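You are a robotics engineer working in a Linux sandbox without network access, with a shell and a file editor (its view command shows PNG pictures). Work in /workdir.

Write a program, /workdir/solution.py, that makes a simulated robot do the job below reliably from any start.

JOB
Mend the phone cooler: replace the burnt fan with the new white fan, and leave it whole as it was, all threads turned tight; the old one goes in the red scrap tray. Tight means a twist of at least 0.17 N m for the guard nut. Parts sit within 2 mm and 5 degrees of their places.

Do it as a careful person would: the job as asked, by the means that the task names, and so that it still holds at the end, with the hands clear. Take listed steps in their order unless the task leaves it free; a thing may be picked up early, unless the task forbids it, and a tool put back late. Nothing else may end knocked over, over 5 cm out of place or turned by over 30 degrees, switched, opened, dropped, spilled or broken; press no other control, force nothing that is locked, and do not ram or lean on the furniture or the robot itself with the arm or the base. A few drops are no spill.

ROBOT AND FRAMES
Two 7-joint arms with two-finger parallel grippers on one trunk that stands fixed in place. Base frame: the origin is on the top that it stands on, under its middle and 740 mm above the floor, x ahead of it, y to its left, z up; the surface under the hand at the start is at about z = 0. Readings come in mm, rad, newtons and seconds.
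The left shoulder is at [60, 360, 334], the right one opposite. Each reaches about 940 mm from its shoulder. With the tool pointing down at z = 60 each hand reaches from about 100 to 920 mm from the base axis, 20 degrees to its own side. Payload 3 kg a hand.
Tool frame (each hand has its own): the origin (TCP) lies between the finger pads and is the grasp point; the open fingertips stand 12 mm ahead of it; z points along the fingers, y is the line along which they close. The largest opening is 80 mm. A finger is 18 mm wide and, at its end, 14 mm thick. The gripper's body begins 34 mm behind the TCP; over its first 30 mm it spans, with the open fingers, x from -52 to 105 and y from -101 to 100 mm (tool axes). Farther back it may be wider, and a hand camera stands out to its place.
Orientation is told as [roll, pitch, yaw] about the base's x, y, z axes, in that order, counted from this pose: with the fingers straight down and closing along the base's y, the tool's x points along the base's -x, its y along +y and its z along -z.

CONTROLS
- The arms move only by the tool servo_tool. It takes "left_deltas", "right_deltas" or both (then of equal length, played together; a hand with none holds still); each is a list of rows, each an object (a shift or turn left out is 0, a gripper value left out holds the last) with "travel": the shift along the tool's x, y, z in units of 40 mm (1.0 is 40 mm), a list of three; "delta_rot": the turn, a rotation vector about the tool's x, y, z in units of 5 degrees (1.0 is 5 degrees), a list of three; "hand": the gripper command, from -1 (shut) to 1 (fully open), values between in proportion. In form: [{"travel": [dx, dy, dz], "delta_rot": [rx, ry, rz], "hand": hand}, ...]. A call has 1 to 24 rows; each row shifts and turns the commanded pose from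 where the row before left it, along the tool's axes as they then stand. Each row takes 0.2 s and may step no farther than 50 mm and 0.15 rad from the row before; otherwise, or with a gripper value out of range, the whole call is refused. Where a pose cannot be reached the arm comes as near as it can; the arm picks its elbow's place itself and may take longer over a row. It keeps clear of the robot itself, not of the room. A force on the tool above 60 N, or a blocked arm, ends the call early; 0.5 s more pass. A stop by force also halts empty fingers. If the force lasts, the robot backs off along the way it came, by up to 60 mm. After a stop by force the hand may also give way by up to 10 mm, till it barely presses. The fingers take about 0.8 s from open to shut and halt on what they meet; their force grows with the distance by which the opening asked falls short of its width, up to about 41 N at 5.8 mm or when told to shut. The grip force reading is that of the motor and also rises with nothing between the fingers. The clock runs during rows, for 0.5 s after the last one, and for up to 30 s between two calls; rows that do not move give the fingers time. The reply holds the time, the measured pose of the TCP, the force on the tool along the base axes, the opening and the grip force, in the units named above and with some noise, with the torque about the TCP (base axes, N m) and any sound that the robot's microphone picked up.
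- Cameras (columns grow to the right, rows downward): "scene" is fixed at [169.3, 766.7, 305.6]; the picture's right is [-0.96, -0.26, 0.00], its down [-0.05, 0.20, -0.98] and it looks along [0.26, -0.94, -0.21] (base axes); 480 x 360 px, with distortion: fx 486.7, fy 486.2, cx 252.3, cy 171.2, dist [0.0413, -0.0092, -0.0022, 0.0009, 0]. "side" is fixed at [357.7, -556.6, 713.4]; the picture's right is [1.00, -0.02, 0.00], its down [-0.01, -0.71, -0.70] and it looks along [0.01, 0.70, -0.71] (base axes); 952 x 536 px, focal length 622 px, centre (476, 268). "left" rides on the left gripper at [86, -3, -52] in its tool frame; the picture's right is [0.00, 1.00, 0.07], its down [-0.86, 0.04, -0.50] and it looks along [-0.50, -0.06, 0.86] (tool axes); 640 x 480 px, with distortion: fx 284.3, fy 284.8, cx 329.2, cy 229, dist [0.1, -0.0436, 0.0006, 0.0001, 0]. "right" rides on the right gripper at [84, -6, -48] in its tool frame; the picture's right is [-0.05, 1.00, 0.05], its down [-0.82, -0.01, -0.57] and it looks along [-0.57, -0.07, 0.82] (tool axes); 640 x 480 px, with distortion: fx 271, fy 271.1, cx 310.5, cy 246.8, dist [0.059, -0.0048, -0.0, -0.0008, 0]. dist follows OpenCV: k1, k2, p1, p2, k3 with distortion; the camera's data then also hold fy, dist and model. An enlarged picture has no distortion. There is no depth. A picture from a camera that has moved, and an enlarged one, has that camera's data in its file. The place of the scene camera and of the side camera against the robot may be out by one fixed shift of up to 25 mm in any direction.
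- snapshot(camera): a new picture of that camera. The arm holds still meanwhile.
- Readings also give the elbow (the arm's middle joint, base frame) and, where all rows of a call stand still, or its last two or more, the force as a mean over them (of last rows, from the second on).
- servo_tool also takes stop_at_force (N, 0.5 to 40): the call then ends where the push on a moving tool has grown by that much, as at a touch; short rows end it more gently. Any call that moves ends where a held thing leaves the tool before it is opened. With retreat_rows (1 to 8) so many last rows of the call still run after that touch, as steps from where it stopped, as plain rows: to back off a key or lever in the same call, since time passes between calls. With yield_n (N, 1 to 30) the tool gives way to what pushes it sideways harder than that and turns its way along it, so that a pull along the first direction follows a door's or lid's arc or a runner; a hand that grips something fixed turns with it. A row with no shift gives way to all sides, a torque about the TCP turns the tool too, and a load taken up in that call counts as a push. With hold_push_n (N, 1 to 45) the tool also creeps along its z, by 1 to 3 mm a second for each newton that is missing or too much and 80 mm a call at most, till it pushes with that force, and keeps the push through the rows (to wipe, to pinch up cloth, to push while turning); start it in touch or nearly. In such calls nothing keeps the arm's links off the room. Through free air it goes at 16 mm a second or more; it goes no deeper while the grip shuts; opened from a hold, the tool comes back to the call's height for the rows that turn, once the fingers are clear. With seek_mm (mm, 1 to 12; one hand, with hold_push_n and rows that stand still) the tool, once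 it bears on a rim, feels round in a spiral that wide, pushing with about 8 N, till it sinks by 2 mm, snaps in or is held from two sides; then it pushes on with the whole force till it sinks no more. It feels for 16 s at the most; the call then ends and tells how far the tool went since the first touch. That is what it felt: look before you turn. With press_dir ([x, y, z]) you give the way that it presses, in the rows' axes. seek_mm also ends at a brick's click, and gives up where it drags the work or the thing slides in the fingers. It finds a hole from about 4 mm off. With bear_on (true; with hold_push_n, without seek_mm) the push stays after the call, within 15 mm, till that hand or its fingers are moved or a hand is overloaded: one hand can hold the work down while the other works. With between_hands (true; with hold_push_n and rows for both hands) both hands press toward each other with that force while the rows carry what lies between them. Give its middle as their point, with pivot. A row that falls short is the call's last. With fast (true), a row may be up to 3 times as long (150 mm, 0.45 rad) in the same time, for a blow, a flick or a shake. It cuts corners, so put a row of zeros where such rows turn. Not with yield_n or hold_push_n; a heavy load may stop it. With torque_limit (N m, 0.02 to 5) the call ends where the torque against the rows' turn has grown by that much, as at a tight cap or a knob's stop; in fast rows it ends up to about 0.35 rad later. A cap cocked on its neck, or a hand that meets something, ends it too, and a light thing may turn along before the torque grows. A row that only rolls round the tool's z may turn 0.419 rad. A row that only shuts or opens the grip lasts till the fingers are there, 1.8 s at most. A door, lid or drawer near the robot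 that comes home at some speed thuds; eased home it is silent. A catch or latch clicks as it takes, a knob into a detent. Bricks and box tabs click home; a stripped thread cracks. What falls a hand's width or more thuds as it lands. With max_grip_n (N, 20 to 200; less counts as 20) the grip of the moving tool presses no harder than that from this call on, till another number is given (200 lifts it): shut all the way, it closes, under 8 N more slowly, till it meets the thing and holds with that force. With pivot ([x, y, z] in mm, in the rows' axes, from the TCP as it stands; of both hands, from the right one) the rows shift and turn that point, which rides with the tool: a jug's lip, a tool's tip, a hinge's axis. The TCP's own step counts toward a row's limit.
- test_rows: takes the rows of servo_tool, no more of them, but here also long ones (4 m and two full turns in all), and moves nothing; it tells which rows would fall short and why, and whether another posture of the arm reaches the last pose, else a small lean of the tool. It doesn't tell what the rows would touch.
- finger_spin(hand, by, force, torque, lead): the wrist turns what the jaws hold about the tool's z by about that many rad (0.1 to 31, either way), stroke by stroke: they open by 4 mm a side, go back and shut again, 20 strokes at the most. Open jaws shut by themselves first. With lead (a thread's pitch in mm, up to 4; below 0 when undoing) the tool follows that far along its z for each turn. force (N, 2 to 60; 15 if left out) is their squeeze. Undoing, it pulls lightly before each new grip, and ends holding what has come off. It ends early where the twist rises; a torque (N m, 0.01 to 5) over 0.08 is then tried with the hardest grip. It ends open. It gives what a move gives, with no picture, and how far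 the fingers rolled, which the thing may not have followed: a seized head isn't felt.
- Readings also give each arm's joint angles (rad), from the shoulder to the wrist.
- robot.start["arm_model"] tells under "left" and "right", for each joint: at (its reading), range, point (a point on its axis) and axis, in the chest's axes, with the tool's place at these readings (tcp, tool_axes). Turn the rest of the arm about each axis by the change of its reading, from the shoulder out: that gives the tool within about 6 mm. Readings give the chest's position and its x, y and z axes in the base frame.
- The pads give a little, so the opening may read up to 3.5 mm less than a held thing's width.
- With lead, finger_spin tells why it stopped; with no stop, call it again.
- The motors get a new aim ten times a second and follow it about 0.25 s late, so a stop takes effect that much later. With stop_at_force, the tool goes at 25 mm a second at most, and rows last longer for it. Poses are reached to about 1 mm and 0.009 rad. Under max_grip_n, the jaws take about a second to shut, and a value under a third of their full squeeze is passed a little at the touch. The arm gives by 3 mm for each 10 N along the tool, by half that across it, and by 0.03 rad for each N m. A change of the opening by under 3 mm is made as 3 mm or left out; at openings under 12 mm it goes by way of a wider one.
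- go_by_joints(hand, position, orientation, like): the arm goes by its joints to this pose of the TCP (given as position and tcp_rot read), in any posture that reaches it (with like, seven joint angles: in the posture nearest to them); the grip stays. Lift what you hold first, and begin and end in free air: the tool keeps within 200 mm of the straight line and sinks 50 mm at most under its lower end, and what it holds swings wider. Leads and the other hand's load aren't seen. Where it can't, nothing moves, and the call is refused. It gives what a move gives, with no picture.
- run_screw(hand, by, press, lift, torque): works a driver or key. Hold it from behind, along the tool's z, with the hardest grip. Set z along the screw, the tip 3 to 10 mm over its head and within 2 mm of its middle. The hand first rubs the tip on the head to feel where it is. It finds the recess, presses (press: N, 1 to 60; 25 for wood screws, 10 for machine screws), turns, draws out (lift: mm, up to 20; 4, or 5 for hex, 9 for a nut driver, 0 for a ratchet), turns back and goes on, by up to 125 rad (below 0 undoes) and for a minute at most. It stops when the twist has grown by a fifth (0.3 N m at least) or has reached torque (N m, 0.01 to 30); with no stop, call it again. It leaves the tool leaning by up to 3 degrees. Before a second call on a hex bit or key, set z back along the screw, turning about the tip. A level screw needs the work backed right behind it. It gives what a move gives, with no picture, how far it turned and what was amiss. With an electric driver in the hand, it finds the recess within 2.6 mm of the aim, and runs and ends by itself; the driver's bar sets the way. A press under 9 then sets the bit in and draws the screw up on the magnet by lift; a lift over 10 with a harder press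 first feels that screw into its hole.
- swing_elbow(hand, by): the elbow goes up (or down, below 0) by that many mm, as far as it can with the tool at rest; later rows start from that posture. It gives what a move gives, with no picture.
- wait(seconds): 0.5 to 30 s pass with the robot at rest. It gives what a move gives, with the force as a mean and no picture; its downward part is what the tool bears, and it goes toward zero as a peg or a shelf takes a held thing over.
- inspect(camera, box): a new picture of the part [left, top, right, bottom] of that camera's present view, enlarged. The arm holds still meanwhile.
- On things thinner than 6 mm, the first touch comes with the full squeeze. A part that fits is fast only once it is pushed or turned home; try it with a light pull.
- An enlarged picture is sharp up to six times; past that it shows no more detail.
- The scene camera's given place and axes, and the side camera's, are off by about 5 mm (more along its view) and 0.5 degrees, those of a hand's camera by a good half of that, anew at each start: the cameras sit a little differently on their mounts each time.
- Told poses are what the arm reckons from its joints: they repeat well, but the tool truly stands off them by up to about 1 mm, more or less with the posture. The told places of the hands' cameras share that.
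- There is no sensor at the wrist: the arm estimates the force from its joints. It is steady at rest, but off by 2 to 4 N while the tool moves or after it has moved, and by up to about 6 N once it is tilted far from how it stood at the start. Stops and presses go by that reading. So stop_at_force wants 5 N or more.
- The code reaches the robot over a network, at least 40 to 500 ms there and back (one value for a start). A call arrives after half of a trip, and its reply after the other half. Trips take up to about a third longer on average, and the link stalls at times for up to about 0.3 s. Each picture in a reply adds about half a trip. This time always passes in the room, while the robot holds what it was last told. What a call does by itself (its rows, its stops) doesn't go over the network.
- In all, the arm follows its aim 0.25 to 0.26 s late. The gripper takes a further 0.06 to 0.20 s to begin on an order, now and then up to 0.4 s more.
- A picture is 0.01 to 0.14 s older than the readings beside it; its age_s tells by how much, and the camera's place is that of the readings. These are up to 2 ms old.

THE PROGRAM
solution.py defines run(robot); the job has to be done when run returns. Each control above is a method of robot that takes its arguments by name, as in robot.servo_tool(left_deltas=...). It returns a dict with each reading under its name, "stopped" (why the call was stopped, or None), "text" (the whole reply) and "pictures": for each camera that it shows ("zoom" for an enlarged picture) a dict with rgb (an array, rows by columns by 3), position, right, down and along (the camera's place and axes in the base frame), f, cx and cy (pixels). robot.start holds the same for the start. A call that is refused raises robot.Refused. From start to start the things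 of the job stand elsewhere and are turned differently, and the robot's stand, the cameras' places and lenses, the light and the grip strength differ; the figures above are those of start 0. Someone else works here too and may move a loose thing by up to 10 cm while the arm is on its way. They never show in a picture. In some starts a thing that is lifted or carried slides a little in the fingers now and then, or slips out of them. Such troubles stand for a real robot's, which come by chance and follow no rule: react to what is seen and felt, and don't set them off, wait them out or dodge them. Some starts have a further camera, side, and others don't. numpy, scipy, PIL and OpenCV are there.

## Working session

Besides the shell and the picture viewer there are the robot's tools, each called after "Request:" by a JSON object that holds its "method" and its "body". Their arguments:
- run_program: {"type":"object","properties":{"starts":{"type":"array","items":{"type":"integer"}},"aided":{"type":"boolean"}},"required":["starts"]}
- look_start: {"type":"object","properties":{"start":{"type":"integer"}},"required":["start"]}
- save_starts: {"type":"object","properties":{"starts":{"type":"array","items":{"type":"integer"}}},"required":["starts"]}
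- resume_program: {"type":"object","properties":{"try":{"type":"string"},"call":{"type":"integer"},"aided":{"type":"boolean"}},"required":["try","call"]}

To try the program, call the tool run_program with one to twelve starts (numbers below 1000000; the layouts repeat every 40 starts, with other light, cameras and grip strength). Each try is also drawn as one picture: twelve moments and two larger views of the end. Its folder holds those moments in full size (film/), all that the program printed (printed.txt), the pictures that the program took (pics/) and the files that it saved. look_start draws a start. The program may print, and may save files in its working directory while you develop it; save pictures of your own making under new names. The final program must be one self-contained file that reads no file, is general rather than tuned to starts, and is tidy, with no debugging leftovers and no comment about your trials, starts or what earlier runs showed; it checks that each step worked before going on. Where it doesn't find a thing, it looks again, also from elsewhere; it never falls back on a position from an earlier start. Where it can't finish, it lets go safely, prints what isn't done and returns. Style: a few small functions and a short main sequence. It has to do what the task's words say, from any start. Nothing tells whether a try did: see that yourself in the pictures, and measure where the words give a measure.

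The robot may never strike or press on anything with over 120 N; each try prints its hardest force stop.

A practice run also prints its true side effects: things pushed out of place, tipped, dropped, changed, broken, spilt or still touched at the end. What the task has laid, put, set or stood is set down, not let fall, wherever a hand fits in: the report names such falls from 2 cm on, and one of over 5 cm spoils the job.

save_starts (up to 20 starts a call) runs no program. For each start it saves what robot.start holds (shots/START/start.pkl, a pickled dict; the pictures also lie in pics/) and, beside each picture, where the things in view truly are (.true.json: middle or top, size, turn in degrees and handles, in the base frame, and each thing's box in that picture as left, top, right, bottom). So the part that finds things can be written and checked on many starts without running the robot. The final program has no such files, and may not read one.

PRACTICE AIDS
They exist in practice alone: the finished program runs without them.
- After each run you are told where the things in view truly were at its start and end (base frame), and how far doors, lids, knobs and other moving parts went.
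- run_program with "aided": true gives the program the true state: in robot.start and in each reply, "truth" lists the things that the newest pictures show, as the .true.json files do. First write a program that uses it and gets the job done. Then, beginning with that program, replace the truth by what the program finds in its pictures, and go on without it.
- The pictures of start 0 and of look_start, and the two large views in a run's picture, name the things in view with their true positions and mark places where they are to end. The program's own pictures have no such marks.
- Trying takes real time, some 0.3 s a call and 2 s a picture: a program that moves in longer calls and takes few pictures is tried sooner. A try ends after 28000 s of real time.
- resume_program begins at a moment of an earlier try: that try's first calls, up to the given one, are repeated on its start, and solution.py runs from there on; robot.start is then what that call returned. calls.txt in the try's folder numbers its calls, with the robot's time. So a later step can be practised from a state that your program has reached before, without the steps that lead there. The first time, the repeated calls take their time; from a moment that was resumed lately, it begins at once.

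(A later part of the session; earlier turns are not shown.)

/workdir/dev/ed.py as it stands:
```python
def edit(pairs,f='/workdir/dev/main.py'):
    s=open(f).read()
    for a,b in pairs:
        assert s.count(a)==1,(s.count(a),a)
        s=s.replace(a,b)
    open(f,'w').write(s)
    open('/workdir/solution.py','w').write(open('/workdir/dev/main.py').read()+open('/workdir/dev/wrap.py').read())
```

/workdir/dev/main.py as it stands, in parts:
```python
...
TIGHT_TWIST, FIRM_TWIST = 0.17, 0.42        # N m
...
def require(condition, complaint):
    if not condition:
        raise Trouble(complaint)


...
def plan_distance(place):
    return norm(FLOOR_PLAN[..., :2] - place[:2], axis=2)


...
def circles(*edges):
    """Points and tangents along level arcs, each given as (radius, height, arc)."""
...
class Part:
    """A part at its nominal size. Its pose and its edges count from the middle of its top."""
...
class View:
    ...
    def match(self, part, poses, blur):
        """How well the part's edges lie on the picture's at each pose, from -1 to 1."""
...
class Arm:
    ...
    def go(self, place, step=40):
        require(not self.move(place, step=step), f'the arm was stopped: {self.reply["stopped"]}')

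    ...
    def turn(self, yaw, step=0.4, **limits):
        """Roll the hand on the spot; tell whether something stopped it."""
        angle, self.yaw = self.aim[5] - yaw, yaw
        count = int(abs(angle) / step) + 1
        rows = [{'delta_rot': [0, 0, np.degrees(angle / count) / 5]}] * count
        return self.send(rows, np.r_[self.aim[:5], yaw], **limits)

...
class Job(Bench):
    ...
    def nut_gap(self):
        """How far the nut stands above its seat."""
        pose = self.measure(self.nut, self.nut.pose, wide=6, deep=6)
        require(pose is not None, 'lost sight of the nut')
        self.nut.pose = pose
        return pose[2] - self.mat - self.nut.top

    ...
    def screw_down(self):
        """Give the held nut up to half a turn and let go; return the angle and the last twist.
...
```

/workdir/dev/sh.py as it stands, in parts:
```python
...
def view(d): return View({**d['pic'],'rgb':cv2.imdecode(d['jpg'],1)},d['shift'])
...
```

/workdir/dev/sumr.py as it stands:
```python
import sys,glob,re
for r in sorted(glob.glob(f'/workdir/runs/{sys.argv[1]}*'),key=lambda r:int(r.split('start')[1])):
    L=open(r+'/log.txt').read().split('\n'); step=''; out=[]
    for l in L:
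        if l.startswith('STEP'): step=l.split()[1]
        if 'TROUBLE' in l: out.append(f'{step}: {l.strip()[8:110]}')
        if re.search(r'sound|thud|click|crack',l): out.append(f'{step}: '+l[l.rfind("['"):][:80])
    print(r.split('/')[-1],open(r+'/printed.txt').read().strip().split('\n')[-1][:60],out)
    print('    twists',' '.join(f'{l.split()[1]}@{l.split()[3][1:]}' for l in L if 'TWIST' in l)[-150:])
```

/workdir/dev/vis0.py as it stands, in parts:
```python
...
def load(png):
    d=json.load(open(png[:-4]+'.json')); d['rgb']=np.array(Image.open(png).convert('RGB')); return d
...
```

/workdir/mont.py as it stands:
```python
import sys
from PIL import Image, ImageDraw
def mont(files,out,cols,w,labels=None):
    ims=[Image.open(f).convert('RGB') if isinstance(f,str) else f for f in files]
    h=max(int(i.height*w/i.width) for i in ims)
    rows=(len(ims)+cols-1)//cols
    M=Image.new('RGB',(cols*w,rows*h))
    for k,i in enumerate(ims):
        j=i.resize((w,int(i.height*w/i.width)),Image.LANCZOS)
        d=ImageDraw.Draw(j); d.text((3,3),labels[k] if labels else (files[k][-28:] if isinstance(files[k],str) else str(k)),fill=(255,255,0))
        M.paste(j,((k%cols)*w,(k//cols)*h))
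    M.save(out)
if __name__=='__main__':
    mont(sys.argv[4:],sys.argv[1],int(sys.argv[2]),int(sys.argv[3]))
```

```bash
cd /workdir && cat > dev/e9.py <<'E'
from ed import edit
edit([('''    def screw_down(self):
        """Give the held nut up to half a turn and let go; return the angle and the last twist.

        Each move leaves an offset in the torque reading, so the twist is its drop on letting go.
        """
        self.arm.turn(-2.9, step=0.18, torque_limit=FIRM_TWIST)
''','''    def screw_down(self, stroke):
        """Give the held nut up to half a turn and let go; return the angle and the last twist.

        Each move leaves an offset in the torque reading, so the twist is its drop on letting go.
        The strokes vary in length, as slipping fingers give their full twist only at a corner.
        """
        self.arm.turn(-2.9 + 0.1 * (stroke % 5), step=0.18, torque_limit=FIRM_TWIST)
'''),
('''        gap, twists, turned_near_seat = self.nut_gap(), [0], 0
        for _ in range(40):
''','''        gap, twists, turned_on_seat = self.nut_gap(), [0], 0
        for stroke in range(45):
'''),
('''            angle, twist = self.screw_down()
            gap = self.nut_gap()
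            twists.append(twist)
            turned_near_seat += angle * (gap < 1.2)
            if min(twists[-2:]) > FIRM_TWIST:
                return require(gap < 1.2, 'the nut jams above its seat')
            if turned_near_seat > 5 * np.pi and sorted(twists[-5:])[-2] > TIGHT_TWIST:
                return
''','''            angle, twist = self.screw_down(stroke)
            gap = self.nut_gap()
            seated = gap < 1.2
            twists = (twists if seated else twists[-1:]) + [twist]
            turned_on_seat += angle * seated
            if sorted(twists)[-2] > (FIRM_TWIST if turned_on_seat < 5 * np.pi else TIGHT_TWIST):
                require(seated, 'the nut jams above its seat')
                return print(f'The nut bears a twist of {sorted(twists)[-2]:.2f} N m.')
'''),
('TIGHT_TWIST, FIRM_TWIST = 0.17, 0.42        # N m','TIGHT_TWIST, FIRM_TWIST = 0.19, 0.42        # N m; the job asks for 0.17'),
('''        merit = room.clip(max=part.width / 2 + 15) - 0.04 * abs(plan_distance(self.nest.pose) - 125)
''','''        detour = abs(plan_distance(self.nest.pose) - 125)
        merit = room.clip(max=part.width / 2 + 15) - 0.04 * detour
'''),
])
E
python dev/e9.py && awk 'length>100' dev/main.py
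```

```text
(no output)
```

Request:
{"method": "run_program", "body": {"starts": [200,201,202,203,204,205,206,207,208,209]}}

```text
start 200: the program ran to its end; ended at 675 s after 547 calls; force stops 0; side effects: none; picture: runs/040_start200/film.png
truly, at the start (base frame, mm): heat sink middle [355.0, 72.0, 30.0], turned -135.0 degrees; white fan middle [411.0, -216.0, 16.0], turned -179.0 degrees; fan shroud middle [355.0, 72.0, 35.0], turned -135.0 degrees; fan guard middle [355.0, 72.0, 50.0], turned -135.0 degrees; guard nut middle [355.0, 72.0, 61.0], turned 134.0 degrees; burnt fan middle [355.0, 72.0, 39.0], turned -135.0 degrees; red scrap tray top [369.0, 219.0, 16.0], turned -170.0 degrees; phone cooler leaflet middle [611.0, 122.0, 133.0], turned -91.0 degrees; red scrap tray middle [369.0, 219.0, 26.0], turned -170.0 degrees; parts bin middle [593.0, -383.0, 67.0], turned -79.0 degrees; cooler foot middle [355.0, 72.0, 40.0], turned -135.0 degrees; repair pallet middle [327.0, 41.0, 8.0], turned -89.0 degrees
truly, at the end (base frame, mm): heat sink middle [356.0, 72.0, 30.0], turned -132.0 degrees; white fan middle [356.0, 73.0, 39.0], turned -132.0 degrees; fan shroud middle [356.0, 72.0, 34.0], turned -131.0 degrees; fan guard middle [356.0, 72.0, 50.0], turned -131.0 degrees; guard nut middle [356.0, 72.0, 60.0], turned -129.0 degrees; burnt fan middle [371.0, 219.0, 20.0], turned -177.0 degrees; red scrap tray top [370.0, 218.0, 16.0], turned -170.0 degrees; cooler foot middle [356.0, 72.0, 40.0], turned -130.0 degrees; repair pallet middle [327.0, 41.0, 8.0], turned -89.0 degrees; red scrap tray middle [370.0, 218.0, 26.0], turned -170.0 degrees; phone cooler leaflet middle [611.0, 122.0, 133.0], turned -91.0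 degrees; parts bin middle [593.0, -383.0, 67.0], turned -79.0 degrees; parts bin middle [635.0, -573.0, 67.0], turned -89.0 degrees
Trouble: missed the nut
The nut bears a twist of 0.50 N m.
The cooler is mended.

start 201: the program ran to its end; ended at 684 s after 608 calls; force stops 0; side effects: none; picture: runs/040_start201/film.png
truly, at the start (base frame, mm): heat sink middle [257.0, 40.0, 25.0], turned -95.0 degrees; white fan middle [238.0, -175.0, 16.0], turned 85.0 degrees; fan shroud middle [257.0, 40.0, 29.0], turned -95.0 degrees; fan guard middle [257.0, 40.0, 46.0], turned -95.0 degrees; guard nut middle [257.0, 40.0, 56.0], turned -95.0 degrees; burnt fan middle [257.0, 40.0, 34.0], turned -95.0 degrees; red scrap tray top [272.0, 250.0, 15.0], turned -79.0 degrees; phone cooler leaflet middle [513.0, 107.0, 131.0], turned -95.0 degrees; red scrap tray middle [272.0, 250.0, 25.0], turned -79.0 degrees; parts bin middle [443.0, -417.0, 56.0], turned -86.0 degrees; cooler foot middle [257.0, 40.0, 35.0], turned -95.0 degrees
truly, at the end (base frame, mm): heat sink middle [257.0, 40.0, 25.0], turned -97.0 degrees; white fan middle [257.0, 40.0, 34.0], turned 83.0 degrees; fan shroud middle [257.0, 40.0, 29.0], turned -99.0 degrees; fan guard middle [257.0, 40.0, 45.0], turned -102.0 degrees; guard nut middle [257.0, 40.0, 56.0], turned 176.0 degrees; burnt fan middle [273.0, 248.0, 20.0], turned -98.0 degrees; red scrap tray top [273.0, 250.0, 15.0], turned -79.0 degrees; cooler foot middle [257.0, 40.0, 35.0], turned -97.0 degrees; repair pallet middle [225.0, 43.0, 8.0], turned -95.0 degrees; red scrap tray middle [273.0, 250.0, 25.0], turned -79.0 degrees; phone cooler leaflet middle [513.0, 107.0, 131.0], turned -95.0 degrees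; parts bin middle [460.0, -602.0, 56.0], turned -95.0 degrees; parts bin middle [443.0, -417.0, 56.0], turned -86.0 degrees
The nut bears a twist of 0.32 N m.
The cooler is mended.

start 202: the program ran to its end; ended at 683 s after 544 calls; force stops 0; side effects: none; picture: runs/040_start202/film.png
truly, at the start (base frame, mm): heat sink middle [369.0, 162.0, 22.0], turned -85.0 degrees; white fan middle [290.0, -269.0, 12.0], turned 126.0 degrees; fan shroud middle [369.0, 161.0, 26.0], turned -85.0 degrees; fan guard middle [369.0, 161.0, 42.0], turned -85.0 degrees; guard nut middle [369.0, 161.0, 54.0], turned -25.0 degrees; burnt fan middle [369.0, 162.0, 30.0], turned -85.0 degrees; red scrap tray top [419.0, 258.0, 11.0], turned 70.0 degrees; phone cooler leaflet middle [605.0, 37.0, 127.0], turned -91.0 degrees; repair pallet middle [319.0, 2.0, 4.0], turned -97.0 degrees; blue t-shirt middle [367.0, 603.0, 38.0], its own corners (two of the hem, then the upper outer ends) [[274.0, 607.0, -2.0], [380.0, 620.0, -4.0], [273.0, 489.0, 7.0], [307.0, 670.0, -4.0]], the middle of its top edge [472.0, 559.0, -1.0], 12% lying open; red scrap tray middle [419.0, 258.0, 20.0], turned 70.0 degrees; cooler foot middle [369.0, 161.0, 31.0], turned -85.0 degrees
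truly, at the end (base frame, mm): heat sink middle [370.0, 160.0, 22.0], turned -79.0 degrees; white fan middle [370.0, 160.0, 30.0], turned 141.0 degrees; fan shroud middle [370.0, 160.0, 26.0], turned -80.0 degrees; fan guard middle [370.0, 160.0, 42.0], turned -81.0 degrees; guard nut middle [370.0, 160.0, 52.0], turned -58.0 degrees; burnt fan middle [419.0, 258.0, 16.0], turned -96.0 degrees; red scrap tray top [419.0, 259.0, 11.0], turned 70.0 degrees; cooler foot middle [370.0, 160.0, 31.0], turned -79.0 degrees; red scrap tray middle [419.0, 259.0, 20.0], turned 70.0 degrees; repair pallet middle [319.0, 2.0, 4.0], turned -97.0 degrees; phone cooler leaflet middle [605.0, 37.0, 127.0], turned -91.0 degrees; parts bin middle [561.0, -452.0, 58.0], turned -93.0 degrees; parts bin middle [538.0, -649.0, 58.0], turned -97.0 degrees
The nut bears a twist of 0.43 N m.
The cooler is mended.

start 203: the program ran to its end; ended at 425 s after 384 calls; force stops 0; side effects: none; picture: runs/040_start203/film.png
truly, at the start (base frame, mm): heat sink middle [328.0, 1.0, 22.0], turned -90.0 degrees; white fan middle [323.0, -188.0, 12.0], turned -72.0 degrees; fan shroud middle [328.0, 1.0, 26.0], turned -90.0 degrees; fan guard middle [328.0, 1.0, 42.0], turned -90.0 degrees; guard nut middle [328.0, 1.0, 52.0], turned -90.0 degrees; burnt fan middle [328.0, 1.0, 30.0], turned -90.0 degrees; red scrap tray top [321.0, 216.0, 12.0], turned -14.0 degrees; phone cooler leaflet middle [580.0, 92.0, 128.0], turned -86.0 degrees; parts bin middle [588.0, -427.0, 63.0], turned -77.0 degrees; red scrap tray middle [321.0, 216.0, 22.0], turned -14.0 degrees; cooler foot middle [328.0, 1.0, 31.0], turned -90.0 degrees; repair pallet middle [297.0, 1.0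, 4.0], turned -90.0 degrees
truly, at the end (base frame, mm): heat sink middle [328.0, 1.0, 22.0], turned -88.0 degrees; white fan middle [323.0, -188.0, 12.0], turned -72.0 degrees; fan shroud middle [263.0, -186.0, 20.0], turned -81.0 degrees; fan guard middle [264.0, -187.0, 36.0], turned -86.0 degrees; guard nut middle [270.0, -110.0, 14.0], turned 91.0 degrees; burnt fan middle [328.0, 1.0, 30.0], turned -88.0 degrees; red scrap tray top [321.0, 216.0, 12.0], turned -14.0 degrees; red scrap tray middle [321.0, 216.0, 22.0], turned -14.0 degrees; cooler foot middle [328.0, 1.0, 31.0], turned -88.0 degrees; repair pallet middle [297.0, 0.0, 4.0], turned -90.0 degrees; phone cooler leaflet middle [580.0, 92.0, 128.0], turned -86.0 degrees; parts bin middle [565.0, -623.0, 63.0], turned -73.0 degrees; parts bin middle [588.0, -427.0, 63.0], turned -77.0 degrees
Trouble: the guard has come off the shroud
Trouble: the shroud is nowhere to be seen
Trouble: the shroud is nowhere to be seen
Trouble: the shroud is nowhere to be seen
Trouble: the shroud is nowhere to be seen
Not done: take off the cover, scrap the burnt fan, fit the white fan, refit the cover, put the nut on, tighten the nut, put the cooler back

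start 204: the program ran to its end; ended at 668 s after 519 calls; force stops 0; side effects: none; picture: runs/040_start204/film.png
truly, at the start (base frame, mm): white fan middle [356.0, -173.0, 7.0], turned 151.0 degrees; fan shroud middle [338.0, -3.0, 19.0], turned -84.0 degrees; fan guard middle [338.0, -3.0, 33.0], turned -84.0 degrees; guard nut middle [338.0, -3.0, 43.0], turned -174.0 degrees; burnt fan middle [338.0, -3.0, 23.0], turned -84.0 degrees; red scrap tray top [331.0, 196.0, 7.0], turned 96.0 degrees; phone cooler leaflet middle [541.0, 80.0, 124.0], turned -79.0 degrees; parts bin middle [591.0, -392.0, 59.0], turned -65.0 degrees; red scrap tray middle [331.0, 196.0, 16.0], turned 96.0 degrees; cooler foot middle [338.0, -3.0, 24.0], turned -84.0 degrees; parts bin middle [648.0, -588.0, 59.0], turned -77.0 degrees; repair pallet middle [311.0, -6.0, 0.0], turned -84.0 degrees
truly, at the end (base frame, mm): heat sink middle [339.0, -3.0, 15.0], turned -84.0 degrees; white fan middle [338.0, -3.0, 23.0], turned 148.0 degrees; fan shroud middle [339.0, -3.0, 19.0], turned -86.0 degrees; fan guard middle [339.0, -3.0, 33.0], turned -88.0 degrees; guard nut middle [338.0, -3.0, 42.0], turned -147.0 degrees; burnt fan middle [331.0, 198.0, 11.0], turned -83.0 degrees; red scrap tray top [331.0, 196.0, 7.0], turned 96.0 degrees; cooler foot middle [338.0, -3.0, 24.0], turned -86.0 degrees; repair pallet middle [311.0, -6.0, 0.0], turned -84.0 degrees; phone cooler leaflet middle [541.0, 80.0, 124.0], turned -79.0 degrees; red scrap tray middle [331.0, 196.0, 16.0], turned 96.0 degrees; parts bin middle [591.0, -392.0, 59.0], turned -65.0 degrees; parts bin middle [648.0, -588.0, 59.0], turned -77.0 degrees
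Trouble: missed the white fan
The nut bears a twist of 0.53 N m.
The cooler is mended.

start 205: the program ran to its end; ended at 741 s after 594 calls; force stops 0; side effects: none; picture: runs/040_start205/film.png
truly, at the start (base frame, mm): heat sink middle [265.0, 153.0, 16.0], turned -75.0 degrees; white fan middle [291.0, -233.0, 7.0], turned -159.0 degrees; fan shroud middle [267.0, 153.0, 20.0], turned -75.0 degrees; fan guard middle [266.0, 153.0, 36.0], turned -75.0 degrees; guard nut middle [266.0, 153.0, 47.0], turned -88.0 degrees; burnt fan middle [265.0, 153.0, 24.0], turned -75.0 degrees; red scrap tray top [298.0, 255.0, 6.0], turned 89.0 degrees; phone cooler leaflet middle [510.0, 29.0, 123.0], turned -96.0 degrees; blue t-shirt middle [232.0, 642.0, 34.0], its own corners (two of the hem, then the upper outer ends) [[138.0, 634.0, -7.0], [242.0, 660.0, -8.0], [151.0, 517.0, 2.0], [164.0, 701.0, -9.0]], the middle of its top edge [341.0, 610.0, -6.0], 12% lying open; red scrap tray middle [298.0, 255.0, 16.0], turned 89.0 degrees; cooler foot middle [266.0, 153.0, 25.0], turned -75.0 degrees; repair pallet middle [253.0, 39.0, -1.0], turned -90.0 degrees
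truly, at the end (base frame, mm): heat sink middle [269.0, 153.0, 16.0], turned -72.0 degrees; white fan middle [269.0, 153.0, 24.0], turned -150.0 degrees; fan shroud middle [269.0, 153.0, 20.0], turned -72.0 degrees; fan guard middle [269.0, 153.0, 36.0], turned -73.0 degrees; guard nut middle [269.0, 153.0, 46.0], turned -156.0 degrees; burnt fan middle [297.0, 256.0, 11.0], turned -89.0 degrees; red scrap tray top [298.0, 255.0, 6.0], turned 89.0 degrees; cooler foot middle [269.0, 153.0, 25.0], turned -71.0 degrees; red scrap tray middle [298.0, 255.0, 16.0], turned 89.0 degrees; repair pallet middle [253.0, 39.0, -1.0], turned -90.0 degrees; phone cooler leaflet middle [510.0, 29.0, 123.0], turned -96.0 degrees; parts bin middle [528.0, -579.0, 55.0], turned -92.0 degrees; parts bin middle [534.0, -398.0, 55.0], turned -97.0 degrees
Trouble: the arm was stopped: stopped in row 7 (left hand): the held thing left the tool; the commanded pose is now the measured one
The nut bears a twist of 0.51 N m.
The cooler is mended.

start 206: the program ran to its end; ended at 759 s after 527 calls; force stops 0; side effects: none; picture: runs/040_start206/film.png
truly, at the start (base frame, mm): white fan middle [346.0, -176.0, 9.0], turned 119.0 degrees; fan shroud middle [327.0, 9.0, 21.0], turned -89.0 degrees; fan guard middle [327.0, 9.0, 35.0], turned -89.0 degrees; guard nut middle [327.0, 9.0, 46.0], turned 60.0 degrees; burnt fan middle [327.0, 9.0, 25.0], turned -89.0 degrees; red scrap tray top [325.0, 191.0, 9.0], turned 81.0 degrees; parts bin middle [599.0, -407.0, 56.0], turned -90.0 degrees; phone cooler leaflet middle [533.0, 2.0, 127.0], turned -88.0 degrees; red scrap tray middle [325.0, 191.0, 20.0], turned 81.0 degrees; parts bin middle [609.0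, -604.0, 56.0], turned -89.0 degrees
truly, at the end (base frame, mm): heat sink middle [327.0, 10.0, 17.0], turned -95.0 degrees; white fan middle [327.0, 10.0, 25.0], turned 118.0 degrees; fan shroud middle [327.0, 10.0, 21.0], turned -93.0 degrees; fan guard middle [327.0, 10.0, 35.0], turned -94.0 degrees; guard nut middle [327.0, 9.0, 44.0], turned 91.0 degrees; burnt fan middle [328.0, 188.0, 13.0], turned -89.0 degrees; red scrap tray top [325.0, 191.0, 9.0], turned 81.0 degrees; cooler foot middle [327.0, 9.0, 26.0], turned -91.0 degrees; repair pallet middle [299.0, 9.0, 2.0], turned -89.0 degrees; phone cooler leaflet middle [533.0, 2.0, 127.0], turned -88.0 degrees; red scrap tray middle [325.0, 191.0, 20.0], turned 81.0 degrees; parts bin middle [609.0, -604.0, 56.0], turned -89.0 degrees; parts bin middle [599.0, -407.0, 56.0], turned -90.0 degrees
The nut bears a twist of 0.44 N m.
The cooler is mended.

start 207: the program ran to its end; ended at 635 s after 503 calls; force stops 0; side effects: none; picture: runs/040_start207/film.png
truly, at the start (base frame, mm): heat sink middle [361.0, -22.0, 22.0], turned -83.0 degrees; white fan middle [390.0, -176.0, 13.0], turned -93.0 degrees; fan shroud middle [361.0, -22.0, 26.0], turned -83.0 degrees; fan guard middle [361.0, -22.0, 40.0], turned -83.0 degrees; guard nut middle [361.0, -22.0, 50.0], turned 7.0 degrees; burnt fan middle [361.0, -22.0, 29.0], turned -83.0 degrees; red scrap tray top [352.0, 183.0, 13.0], turned 97.0 degrees; phone cooler leaflet middle [594.0, -67.0, 130.0], turned -81.0 degrees; parts bin middle [678.0, -438.0, 62.0], turned -83.0 degrees; red scrap tray middle [352.0, 183.0, 24.0], turned 97.0 degrees; cooler foot middle [361.0, -22.0, 30.0], turned -83.0 degrees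; repair pallet middle [333.0, -25.0, 6.0], turned -83.0 degrees
truly, at the end (base frame, mm): heat sink middle [361.0, -22.0, 22.0], turned -84.0 degrees; white fan middle [361.0, -21.0, 29.0], turned -96.0 degrees; fan shroud middle [361.0, -22.0, 25.0], turned -85.0 degrees; fan guard middle [361.0, -22.0, 40.0], turned -83.0 degrees; guard nut middle [361.0, -22.0, 49.0], turned -154.0 degrees; burnt fan middle [353.0, 183.0, 17.0], turned -81.0 degrees; red scrap tray top [352.0, 183.0, 13.0], turned 97.0 degrees; cooler foot middle [361.0, -22.0, 30.0], turned -85.0 degrees; repair pallet middle [333.0, -25.0, 6.0], turned -83.0 degrees; phone cooler leaflet middle [594.0, -67.0, 130.0], turned -81.0 degrees; red scrap tray middle [352.0, 183.0, 24.0], turned 97.0 degrees
The nut bears a twist of 0.42 N m.
The cooler is mended.

start 208: the program ran to its end; ended at 745 s after 647 calls; force stops 0; side effects: none; picture: runs/040_start208/film.png
truly, at the start (base frame, mm): heat sink middle [335.0, 2.0, 16.0], turned -91.0 degrees; white fan middle [359.0, -208.0, 7.0], turned 176.0 degrees; fan shroud middle [335.0, 2.0, 20.0], turned -91.0 degrees; fan guard middle [335.0, 2.0, 36.0], turned -91.0 degrees; guard nut middle [335.0, 2.0, 46.0], turned -91.0 degrees; burnt fan middle [335.0, 2.0, 24.0], turned -91.0 degrees; red scrap tray top [356.0, 187.0, 6.0], turned -88.0 degrees; phone cooler leaflet middle [577.0, -47.0, 123.0], turned -92.0 degrees; parts bin middle [591.0, -454.0, 53.0], turned -91.0 degrees; cooler foot middle [335.0, 2.0, 25.0], turned -91.0 degrees; red scrap tray middle [356.0, 187.0, 16.0], turned -88.0 degrees; repair pallet middle [305.0, 2.0, -1.0], turned -91.0 degrees
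truly, at the end (base frame, mm): heat sink middle [335.0, 1.0, 16.0], turned -95.0 degrees; white fan middle [335.0, 2.0, 24.0], turned 162.0 degrees; fan shroud middle [335.0, 1.0, 20.0], turned -94.0 degrees; fan guard middle [335.0, 1.0, 35.0], turned -95.0 degrees; guard nut middle [335.0, 1.0, 46.0], turned -75.0 degrees; burnt fan middle [358.0, 187.0, 11.0], turned -91.0 degrees; red scrap tray top [356.0, 187.0, 6.0], turned -88.0 degrees; cooler foot middle [335.0, 1.0, 25.0], turned -93.0 degrees; repair pallet middle [305.0, 2.0, -1.0], turned -91.0 degrees; phone cooler leaflet middle [577.0, -47.0, 123.0], turned -92.0 degrees; red scrap tray middle [356.0, 187.0, 16.0], turned -88.0 degrees; parts bin middle [591.0, -454.0, 53.0], turned -91.0 degrees; parts bin middle [587.0, -624.0, 53.0], turned -91.0 degrees
Trouble: the white fan does not go over the post
The nut bears a twist of 0.44 N m.
The cooler is mended.

start 209: the program ran to its end; ended at 745 s after 658 calls; force stops 0; side effects: none; picture: runs/040_start209/film.png
truly, at the start (base frame, mm): heat sink middle [282.0, 131.0, 24.0], turned -102.0 degrees; white fan middle [296.0, -237.0, 15.0], turned -10.0 degrees; fan shroud middle [283.0, 132.0, 28.0], turned -101.0 degrees; fan guard middle [283.0, 131.0, 45.0], turned -101.0 degrees; guard nut middle [283.0, 131.0, 55.0], turned -102.0 degrees; burnt fan middle [282.0, 131.0, 33.0], turned -102.0 degrees; red scrap tray top [340.0, 256.0, 14.0], turned 89.0 degrees; phone cooler leaflet middle [565.0, 79.0, 130.0], turned -92.0 degrees; red scrap tray middle [340.0, 256.0, 24.0], turned 89.0 degrees; blue t-shirt middle [259.0, 613.0, 41.0], its own corners (two of the hem, then the upper outer ends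) [[165.0, 608.0, 0.0], [270.0, 630.0, -1.0], [175.0, 490.0, 10.0], [193.0, 674.0, -2.0]], the middle of its top edge [367.0, 578.0, 2.0], 12% lying open; repair pallet middle [264.0, 10.0, 6.0], turned -92.0 degrees; cooler foot middle [283.0, 131.0, 34.0], turned -102.0 degrees
truly, at the end (base frame, mm): heat sink middle [284.0, 131.0, 24.0], turned -107.0 degrees; white fan middle [283.0, 131.0, 33.0], turned -31.0 degrees; fan shroud middle [283.0, 131.0, 28.0], turned -109.0 degrees; fan guard middle [284.0, 131.0, 44.0], turned -110.0 degrees; guard nut middle [283.0, 131.0, 55.0], turned 168.0 degrees; burnt fan middle [337.0, 255.0, 19.0], turned -91.0 degrees; red scrap tray top [340.0, 256.0, 14.0], turned 89.0 degrees; cooler foot middle [283.0, 131.0, 34.0], turned -106.0 degrees; red scrap tray middle [340.0, 256.0, 24.0], turned 89.0 degrees; repair pallet middle [264.0, 10.0, 6.0], turned -92.0 degrees; phone cooler leaflet middle [565.0, 79.0, 130.0], turned -92.0 degrees; parts bin middle [546.0, -449.0, 60.0], turned -92.0 degrees; parts bin middle [541.0, -619.0, 60.0], turned -92.0 degrees
Trouble: the arm was stopped: stopped in row 4 (left hand): the held thing left the tool; the commanded pose is now the measured one
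The nut bears a twist of 0.39 N m.
The cooler is mended.
```

```bash
cd /workdir && python dev/sumr.py 040 | cut -c1-220; ./lg 040_start203 "STEP remove_cover" 30 170
```

```text
040_start200 The cooler is mended. ['fit_nut: missed the nut']
    twists 0.00@43 0.00@178 0.00@172 0.00@166 -0.01@160 0.02@155 -0.02@178 -0.06@172 0.04@166 0.20@160 0.01@155 -0.01@178 0.08@172 0.07@166 0.55@69 0.50@16
040_start201 The cooler is mended. []
    twists 0@166 0.09@160 0.01@155 0.00@178 0.00@172 -0.01@166 0.06@160 0.04@155 0.32@178 0.23@30 0.24@31 0.28@31 0.50@21 0.30@31 0.21@30 0.18@31 0.26@31 0.30@32
040_start202 The cooler is mended. []
    twists @12 0.00@178 0.00@172 0.00@166 -0.03@160 -0.01@155 -0.01@178 -0.02@172 0.06@166 0.01@160 0.00@155 -0.01@178 0.01@172 0.00@166 0.20@160 0.43@30 0.50@17
040_start203 Not done: take off the cover, scrap the burnt fan, fit the w ['remove_cover: the guard has come off the shroud', 'remove_cover: the shroud is nowhere to be seen', 'remove_cover: the shroud is nowhere to be s
    twists 
040_start204 The cooler is mended. ['fit_fan: missed the white fan']
    twists -0.07@178 0.00@172 -0.01@166 0.00@160 0.00@155 0.00@178 0.01@172 0.01@166 0.01@160 -0.01@155 0.01@178 0.12@172 -0.01@166 0.03@160 0.53@149 0.56@14
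040_start205 The cooler is mended. ['fit_nut: the arm was stopped: stopped in row 7 (left hand): the held thing left the tool; the commanded pose is']
    twists .01@166 0.01@160 0.00@155 0.00@178 0.05@172 -0.01@166 0.02@160 0.01@155 0.03@178 -0.01@172 -0.02@166 0.01@160 0.15@155 0.24@61 0.36@24 0.65@15 0.51@15
040_start206 The cooler is mended. []
    twists 0.02@178 -0.02@172 0.01@166 -0.07@160 0.01@155 0.05@178 -0.02@172 -0.02@166 -0.01@160 0.00@155 0.11@178 0.33@81 0.47@17 0.44@16
040_start207 The cooler is mended. []
    twists  0.01@166 0.01@160 0.03@155 -0.02@178 -0.01@172 0.00@166 0.03@160 -0.03@155 0.01@178 0.14@172 0.13@166 0.32@42 0.41@16 0.42@16 0.40@31 0.42@14 0.60@25
040_start208 The cooler is mended. ['fit_fan: the white fan does not go over the post']
    twists .05@166 0.00@160 0.08@155 0.03@178 0.07@172 0.06@166 0.01@160 0.29@136 0.34@18 0.56@27 0.36@15 0.35@14 0.29@13 0.33@13 0.27@16 0.31@13 0.38@13 0.44@12
040_start209 The cooler is mended. ['fit_nut: the arm was stopped: stopped in row 4 (left hand): the held thing left the tool; the commanded pose is']
    twists 60 0.00@155 -0.01@178 0.39@172 0.46@38 0.36@19 0.31@23 0.36@22 0.35@24 0.32@25 0.30@24 0.32@26 0.31@27 0.31@26 0.31@27 0.28@30 0.28@31 0.31@60 0.00@13
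STEP remove_cover t 182.4
 [33] cover [328.4 1.2 45.5] [-0. -0.1 0. ] sc 0.62 rel [ -0.4 0.8 -47.3] 
 [34] cover [328.4 1.1 45.5] [-0.1 -0.1 0. ] sc 0.61 rel [ -0.4 0.7 -47.3] 
 t193.1 [328.6 0.7 40.5] yaw -0 off [ 0.1 -0.4 0.2] op 59.2 
 [35] cover [230. 77.9 91.4] [ 0.4 -0.2 0. ] sc 0.51 rel [ 0.4 -0.2 4.9] 
 TROUBLE the guard has come off the shroud
 t199.0 [229.6 78.1 86.5] yaw 0 off [-0.3 0. 0.2] op 59.2 
 [36] guard [230. 78.1 77.3] [ 0.4 -0.2 0. ] sc 0.55 rel [ 0.2 -0.2 4.8] 
 t206.8 [230.1 77.4 34.6] yaw 0 off [ 0.3 -0.8 10.3] op 59.2 F8 row 21 FORCE 
 [37] guard [226.5 -50.2 76.5] [ 0.4 -0.2 0. ] sc 0.53 rel [ 0.2 -0. 4.9] 
 t217.2 [226. -50.5 34.5] yaw 0 off [ 0.2 -0.5 10.4] op 59.2 F8 row 21 FORCE 
 [38] guard [ 369.9 -118. 77.1] [ 0.4 -0.1 0. ] sc 0.54 rel [ 0.4 -0.3 4.8] 
 t228.0 [ 370. -117.8 34.8] yaw 0 off [ 0.4 -0.1 10.5] op 59.2 F8 row 21 FORCE 
 [39] guard [ 264.1 -186.4 77. ] [ 0.4 -0.2 0. ] sc 0.53 rel [ 0.4 -0.1 4.8] 
 t238.6 [ 264. -186.3 34.8] yaw 0 off [ 0.4 -0.4 10.5] op 59.2 F8 row 22 FORCE 
 [40] guard [ 264.4 -186.4 39.1] [-0.1 -0.1 0. ] sc 0.57 rel [ 0.6 -0.6 -52. ] 
 [41] shroud [330. 1.7 26. ] [1. 1. 0.] sc 0.21 rel [ 1.8 1. -66.5] 
 [43] shroud [ 313.6 -161.7 55.7] [-0.5 0.5 0. ] sc 0.25 rel [ 13.5 -221.9 -274.2] 
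 [44] shroud [324.3 80.9 13.1] [-1.4 0.1 0. ] sc 0.07 rel [ 24.2 20.7 -316.8] 
 [45] shroud [410.3 216.9 63.8] [2.1 4.2 0. ] sc 0.11 rel [ 110.2 156.7 -266.1] 
 [46] shroud [374.5 81.2 19.4] [ -0.5 -10.9 0. ] sc 0.08 rel [ 74.4 21. -310.5] 
 [48] shroud [ 312.3 -181.8 43. ] [ 1. -1. 0.] sc 0.22 rel [ 62.3 -71.4 -257.4] 
 [49] shroud [401.4 163.1 59.9] [8.1 1.4 0. ] sc 0.11 rel [ 151.4 273.5 -240.5] 
 [50] shroud [413.5 202.3 42.8] [15.5 -0.5 0. ] sc 0.11 rel [ 163.5 312.7 -257.6] 
 [51] shroud [430.6 -89.9 31.2] [ 0.6 -12.7 0. ] sc 0.07 rel [ 180.6 20.5 -269.2] 
 [53] shroud [ 308.8 -152.5 51.7] [-0.4 -0.3 0. ] sc 0.24 rel [ 58.9 -302.5 -248.3] 
 [54] shroud [307. 139.3 18.6] [ -1.9 -14. 0. ] sc 0.09 rel [ 57.1 -10.7 -281.4] 
 [55] shroud [ 266.6 -188.8 28.8] [0.2 0.4 0. ] sc 0.34 rel [ 16.7 -338.8 -271.2] 
 [56] shroud [404.2 196.2 56.4] [ 0.8 11. 0. ] sc 0.11 rel [ 154.3 46.2 -243.6] 
 TROUBLE the shroud is nowhere to be seen
```

```bash
cd /workdir && python dev/sh.py 2 600 040_start203:35 037_start39:37 && cat dev/sh.py dev/stats.py | head -60
```

```text
import sys,pickle,cv2,numpy as np
sys.path.insert(0,'dev'); sys.path.insert(0,'.')
from main import *
from mont import mont,Image
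def view(d): return View({**d['pic'],'rgb':cv2.imdecode(d['jpg'],1)},d['shift'])
def overlay(d,fits=None):
    v=view(d); im=(255*(cv2.imdecode(d['jpg'],1)/255)**.7).astype(np.uint8)
    for f in fits or d['fits']:
        p=f['pose'].copy()
        if f['name'] not in('nest','foot'): p[5]=np.arctan2(*(v.eye-p[:3])[1::-1])
        for u in v.project(rotation(p).apply(f['edges'][:,:3])+p[:3]): cv2.circle(im,(int(u[0]*16),int(u[1]*16)),22,(255,255,0),-1,cv2.LINE_AA,4)
    return im
if __name__=='__main__':
    ims=[];lab=[]
    for a in sys.argv[3:]:
        run,idx=a.split(':'); D=pickle.load(open(f'runs/{run}/data.pkl','rb'))
        for i in map(int,idx.split(',')): ims.append(Image.fromarray(overlay(D[i]))); lab.append(f'{run} {i}')
    mont(ims,'v/m.png',int(sys.argv[1]),int(sys.argv[2]),lab)
import re,sys,glob,numpy as np,collections
S=collections.defaultdict(list)
for pat in sys.argv[1:]:
  for f in glob.glob(f'runs/{pat}*/log.txt'):
    for l in open(f):
        m=re.match(r'\s+\[(\d+)\] ([a-z ]+) \[(.*?)\] \[(.*?)\] sc (\S+) rel \[(.*?)\]( err \[(.*?)\])?',l)
        if not m: continue
        rel=np.array(m[6].split(),float); err=np.array(m[8].split(),float) if m[8] else np.zeros(3)
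        kind='far' if rel[2]<-150 else 'held' if (rel[2]>-12 and np.hypot(*rel[:2])<10) else 'near' if rel[2]>-30 else 'hover'
        S[m[2],kind,'true' if np.hypot(*err[:2])<4 and abs(err[2])<(15 if kind=='far' else 8) else 'FALSE'].append(float(m[5]))
for k in sorted(S): print(k,len(S[k]),np.percentile(S[k],[0,5,50,95,100]).round(2))
```

View /workdir/v/m.png

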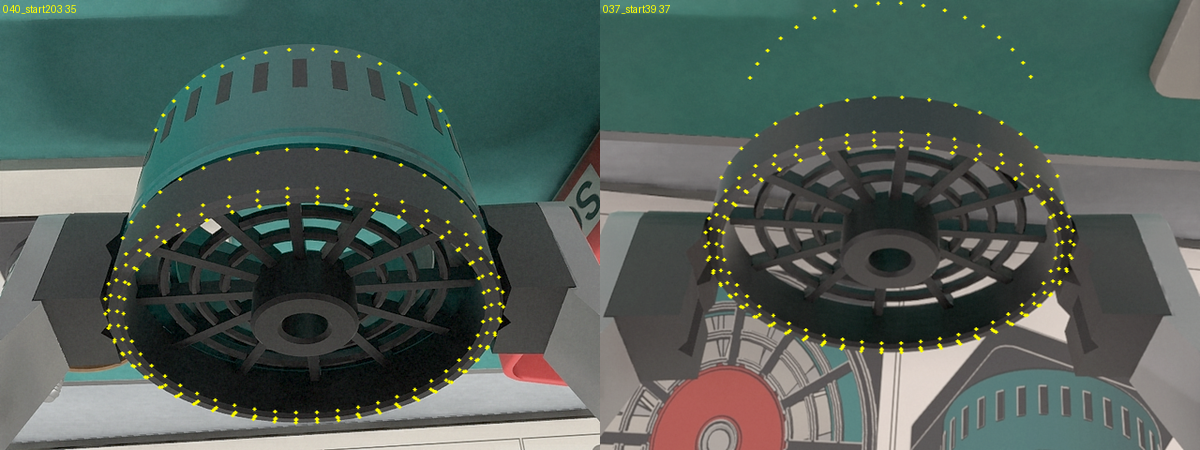

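```bash
cd /workdir && cat > dev/hem.py <<'E'
import sys,glob,pickle,os
sys.path.insert(0,'dev')
from sh import *
rows=[]
for f in sorted(glob.glob('runs/0[2-4]*/data.pkl')):
    if int(f[5:8])<28: continue
    try: D=pickle.load(open(f,'rb'))
    except Exception: continue
    for i,d in enumerate(D):
        for q in d['fits']:
            if d.get('hand') is None: continue
            rel=q['pose'][:3]-d['hand'][:3]
            if q['name'] in('cover','guard') and rel[2]>-14 and np.hypot(*rel[:2])<10 and q['score']>.24:
                u=q['width']/58; v=view(d); out=[]
                for z in np.arange(-31.3,-9,1.0):
                    p=Part('h',circles((29*u,z*u,(0,60)),(29*u,z*u,(2,58)),(29*u,z*u,(4,56))),58,31,37); out.append(v.match(p,q['pose'][None],2)[0])
                rows.append((f[5:-9],i,q['name'],rel[2],np.array(out)))
pickle.dump(rows,open('/tmp/hem.pkl','wb'))
np.set_printoptions(precision=2,suppress=True,linewidth=200)
A=np.array([r[4] for r in rows]); print(len(A)); print(np.arange(-31.3,-9,1.0)); print(np.median(A,0))
for r in rows:
    if r[4][1]<0.45 or r[3]<2: print(r[:3],round(r[3],1),r[4][:12])
E
python dev/hem.py
```

```text
94
[-31.3 -30.3 -29.3 -28.3 -27.3 -26.3 -25.3 -24.3 -23.3 -22.3 -21.3 -20.3 -19.3 -18.3 -17.3 -16.3 -15.3 -14.3 -13.3 -12.3 -11.3 -10.3  -9.3]
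[ 0.23  0.68  0.22  0.04  0.07  0.22 -0.02 -0.04 -0.03 -0.03 -0.03 -0.04  0.12  0.13  0.01  0.01  0.01  0.   -0.   -0.    0.11  0.46  0.26]
('028_start1', 42, 'cover') 6.3 [ 0.03  0.03  0.   -0.01 -0.01  0.01  0.   -0.01  0.02  0.04  0.03  0.01]
('028_start2', 45, 'cover') 5.8 [-0.01 -0.02 -0.    0.02 -0.01  0.01 -0.02 -0.02 -0.   -0.   -0.01  0.01]
('029_start1', 7, 'cover') 15.7 [ 0.41  0.39  0.2   0.14  0.13  0.16  0.01 -0.06 -0.05 -0.06 -0.06 -0.02]
('030_start13', 56, 'cover') 14.8 [ 0.14  0.12  0.11  0.09  0.11  0.07  0.03 -0.04 -0.06 -0.09 -0.05 -0.04]
('030_start13', 57, 'cover') 14.6 [ 0.16  0.12  0.15  0.12  0.11  0.06  0.04 -0.02 -0.02 -0.07 -0.05 -0.04]
('030_start13', 60, 'cover') 14.9 [ 0.14  0.19  0.15  0.14  0.15  0.13  0.07  0.03  0.   -0.04 -0.01  0.02]
('030_start14', 52, 'cover') 12.7 [ 0.29  0.29  0.21  0.16  0.15  0.14  0.02 -0.05 -0.05 -0.05 -0.08 -0.03]
('037_start39', 37, 'cover') -7.1 [ 0.    0.02  0.03  0.02 -0.01  0.01  0.01  0.01 -0.01 -0.02  0.   -0.01]
('037_start39', 38, 'guard') -7.4 [ 0.02  0.01  0.04  0.04  0.01 -0.   -0.    0.02 -0.01  0.04  0.04  0.03]
('037_start39', 65, 'guard') -6.3 [ 0.1   0.17  0.15  0.2   0.15  0.06  0.02  0.02 -0.01  0.03  0.03  0.18]
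('040_start203', 35, 'cover') 4.9 [ 0.48  0.04  0.05  0.18  0.12 -0.02  0.01  0.01  0.01 -0.   -0.04  0.21]
('040_start203', 36, 'guard') 4.8 [ 0.14  0.04  0.05  0.1   0.07  0.02  0.05  0.02  0.02  0.01 -0.02  0.22]
('040_start203', 37, 'guard') 4.9 [ 0.15  0.04  0.04  0.1   0.09  0.02  0.03  0.01  0.02  0.   -0.02  0.2 ]
('040_start203', 38, 'guard') 4.8 [ 0.06  0.03  0.09  0.1   0.04  0.08  0.05  0.03 -0.05 -0.07  0.07  0.14]
('040_start203', 39, 'guard') 4.8 [ 0.09  0.02  0.09  0.13  0.06  0.07  0.05  0.03 -0.02 -0.01  0.02  0.21]
```

```bash
cd /workdir && for s in 205 209 200; do ./lg 040_start$s "STEP fit_nut" 22 140 | sed '/STEP tighten/,$d'; done; ./lg 040_start208 "STEP fit_fan" 12 140
```

```text
STEP fit_nut t 418.5
 [68] nut [250.3 -82. 14.9] [ 0.4 -0.4 0. ] sc 0.63 rel [ 0.3 0.7 -71.8] 
 [69] nut [250.2 -82. 15. ] [ 0.5 -0.4 0. ] sc 0.63 rel [ 0.2 0.7 -71.7] 
 t429.8 [251. -82.4 17.7] yaw 0 off [ 0.7 -0.3 -0. ] op 22.8 
 t431.9 [250.2 -81.4 68.6] yaw 0 off [-0.2 0.7 -0.4] op 0.0 row 7 the held thing left the tool 
 TROUBLE the arm was stopped: stopped in row 7 (left hand): the held thing left the tool; the commanded pose is now the measured one
 t432.8 [250.2 -81.4 68.5] yaw 0 off [-0.2 0.6 -0.1] op 0.0 
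 [70] nut [250.5 -81.5 15.4] [0.3 0.2 0. ] sc 0.62 rel [ 0.6 0.3 -71.4] 
 [71] nut [251. -81.5 14.8] [ 0.2 -0.7 0. ] sc 0.63 rel [ 1.1 0.4 -72. ] 
 t445.0 [250.5 -81.9 17.5] yaw 0 off [-0.4 -0.3 -0. ] op 22.8 
 [72] cover [282.9 38.3 39.7] [ 0. -0.1 0. ] sc 0.58 rel [-40.3 0.4 -28.3] 
 [73] nut [283. 38.4 65.9] [ 0. -0.4 0. ] sc 0.56 rel [ 0.3 0. -2.7] 
 t456.0 [282.6 38.7 61.7] yaw 0 off [ 0. 0.3 13.1] op 22.8 F8 row 6 FORCE 
 [74] nut [282.9 38.5 59.3] [ 0.3 -0. 0. ] sc 0.67 rel [ 0.5 0. -27.6] 
 -> True mat 2.0 u 1.02 shift [-2.6 1.2 6.7] 
STEP fit_nut t 377.0
 [65] nut [191.4 -62. 23.3] [-0.4 0. 0. ] sc 0.63 rel [ 0.4 -0. -71. ] 
 [66] nut [191.5 -62. 23.1] [-0.4 -0. 0. ] sc 0.63 rel [ 0.5 -0. -71.2] 
 t387.8 [191.6 -61.3 25.4] yaw 0 off [ 0.1 0.6 -0.2] op 24.1 
 t391.0 [261.3 -28.2 77.9] yaw 0 off [-73.7 -35.6 -0.5] op 0.0 row 4 the held thing left the tool 
 TROUBLE the arm was stopped: stopped in row 4 (left hand): the held thing left the tool; the commanded pose is now the measured one
 t391.8 [260.8 -28.5 77.9] yaw 0 off [-0.5 -0.4 -0.4] op 0.0 
 [67] nut [195.9 -49.3 42.8] [-3.4 8.5 0. ] sc 0.14 rel [ 4.8 12.4 -51.6] 
 [69] nut [228.7 -43.9 24.8] [ 0.1 -0.3 0. ] sc 0.70 rel [ -71.9 -104.5 -304.5] 
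 [70] nut [229.4 -42.9 23.2] [-0.5 0.3 0. ] sc 0.61 rel [ 1.4 2.8 -71. ] 
 [71] nut [229.4 -43.1 23.3] [-0.6 0.1 0. ] sc 0.63 rel [ 0.6 0.2 -71.5] 
 t418.5 [229.2 -43.5 25.7] yaw 0 off [-0.2 -0.3 -0.1] op 24.1 
 [72] cover [295.2 7.6 49. ] [-0.4 0.4 0. ] sc 0.59 rel [-39.8 0. -29.6] 
 [73] nut [295.7 8.2 75.9] [-0.4 0.5 0. ] sc 0.57 rel [ 0.1 0.5 -2.3] 
 t428.4 [294.6 7.1 71.3] yaw 0 off [-0.6 -0.3 13.7] op 24.1 F8 row 6 FORCE 
 [74] nut [295.8 7.8 67.3] [-0.1 0.4 0. ] sc 0.65 rel [ 0.8 1. -27.8] 
 -> True mat 9.9 u 1.049 shift [-0. -0.5 1.7] 
STEP fit_nut t 394.7
 [66] nut [288.9 -62.7 24.6] [-0.1 -0.3 0. ] sc 0.62 rel [ 1.1 -1.7 -71.9] 
 [67] nut [288.8 -62.6 24.7] [-0.1 -0.4 0. ] sc 0.63 rel [ 1. -1.6 -71.8] 
 t405.6 [288.3 -62.8 27.5] yaw -0 off [-0.4 -0.1 -0.1] op 0.0 
 TROUBLE missed the nut
 [68] nut [284.9 -54.9 12.5] [ 9.2 -13.6 0. ] sc 0.07 rel [ -3.3 7.7 -83.9] 
 [70] nut [ 304.2 -156.6 25.8] [ 0.1 -0.1 0. ] sc 0.56 rel [ 4.6 -216.2 -304.1] 
 [71] nut [ 304.4 -157.2 24.4] [-0.3 -0.3 0. ] sc 0.60 rel [ 0.7 0.8 -71.3] 
 [72] nut [ 304.4 -157.2 24.5] [-0.1 -0.2 0. ] sc 0.61 rel [ -0.3 -0.2 -72.3] 
 t433.4 [ 304. -157. 27.8] yaw -0 off [-0.3 0.1 0.3] op 23.0 
 [73] cover [358.8 41.6 49.1] [-0. -0.2 0. ] sc 0.58 rel [-40. 0.5 -29.2] 
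 [74] nut [358.6 40.7 74.2] [-0.1 -0. 0. ] sc 0.56 rel [ 0.1 0. -3.7] 
 t444.9 [358.5 41.9 70.8] yaw -0 off [ 0.3 0.3 12.1] op 23.0 F8 row 6 FORCE 
 [75] nut [358.4 41.8 67.5] [ 0.3 -0.2 0. ] sc 0.65 rel [ 0.5 -0. -29.5] 
 -> True mat 11.8 u 1.003 shift [-0.6 4.9 -2.5] 
STEP fit_fan t 283.5
 [48] heat sink [336.7 0.9 19.1] [0. 0. 0.] sc 0.30 rel [ 0.9 0. -67.7] 
 [50] white fan [ 361.5 -209.3 11.3] [-0.1 -0.4 0. ] sc 0.61 rel [ 61. -268.7 -318. ] 
 [51] white fan [ 359.3 -208.2 11.3] [-0. -0.4 0. ] sc 0.58 rel [ 5.2 -10.6 -75.3] 
 [52] white fan [ 359.5 -208.3 11.2] [-0.1 -0.4 0. ] sc 0.58 rel [ 0.4 -0.5 -75. ] 
 t310.3 [ 359.2 -208.6 17.1] yaw 0 off [-0.2 -0.2 0. ] op 46.5 
 [53] heat sink [336.5 0.8 19.1] [0. 0. 0.] sc 0.40 rel [-40.4 0.2 -50.3] 
 [54] white fan [336.7 0.6 63.6] [-0. -0.5 0. ] sc 0.46 rel [ 0.1 0.3 -5.7] 
 t321.4 [336.1 0.3 61.3] yaw 0 off [-0.1 -0.1 33.4] op 46.5 F8 row 6 FORCE 
 TROUBLE the white fan does not go over the post
 t322.2 [336.1 0.4 61.2] yaw 0 off [-0.1 -0. -0.1] op 46.5 
 [55] white fan [ 376.3 -118.1 62.7] [-0.1 -0.4 0. ] sc 0.49 rel [ 0.2 0.1 -6. ] 
```

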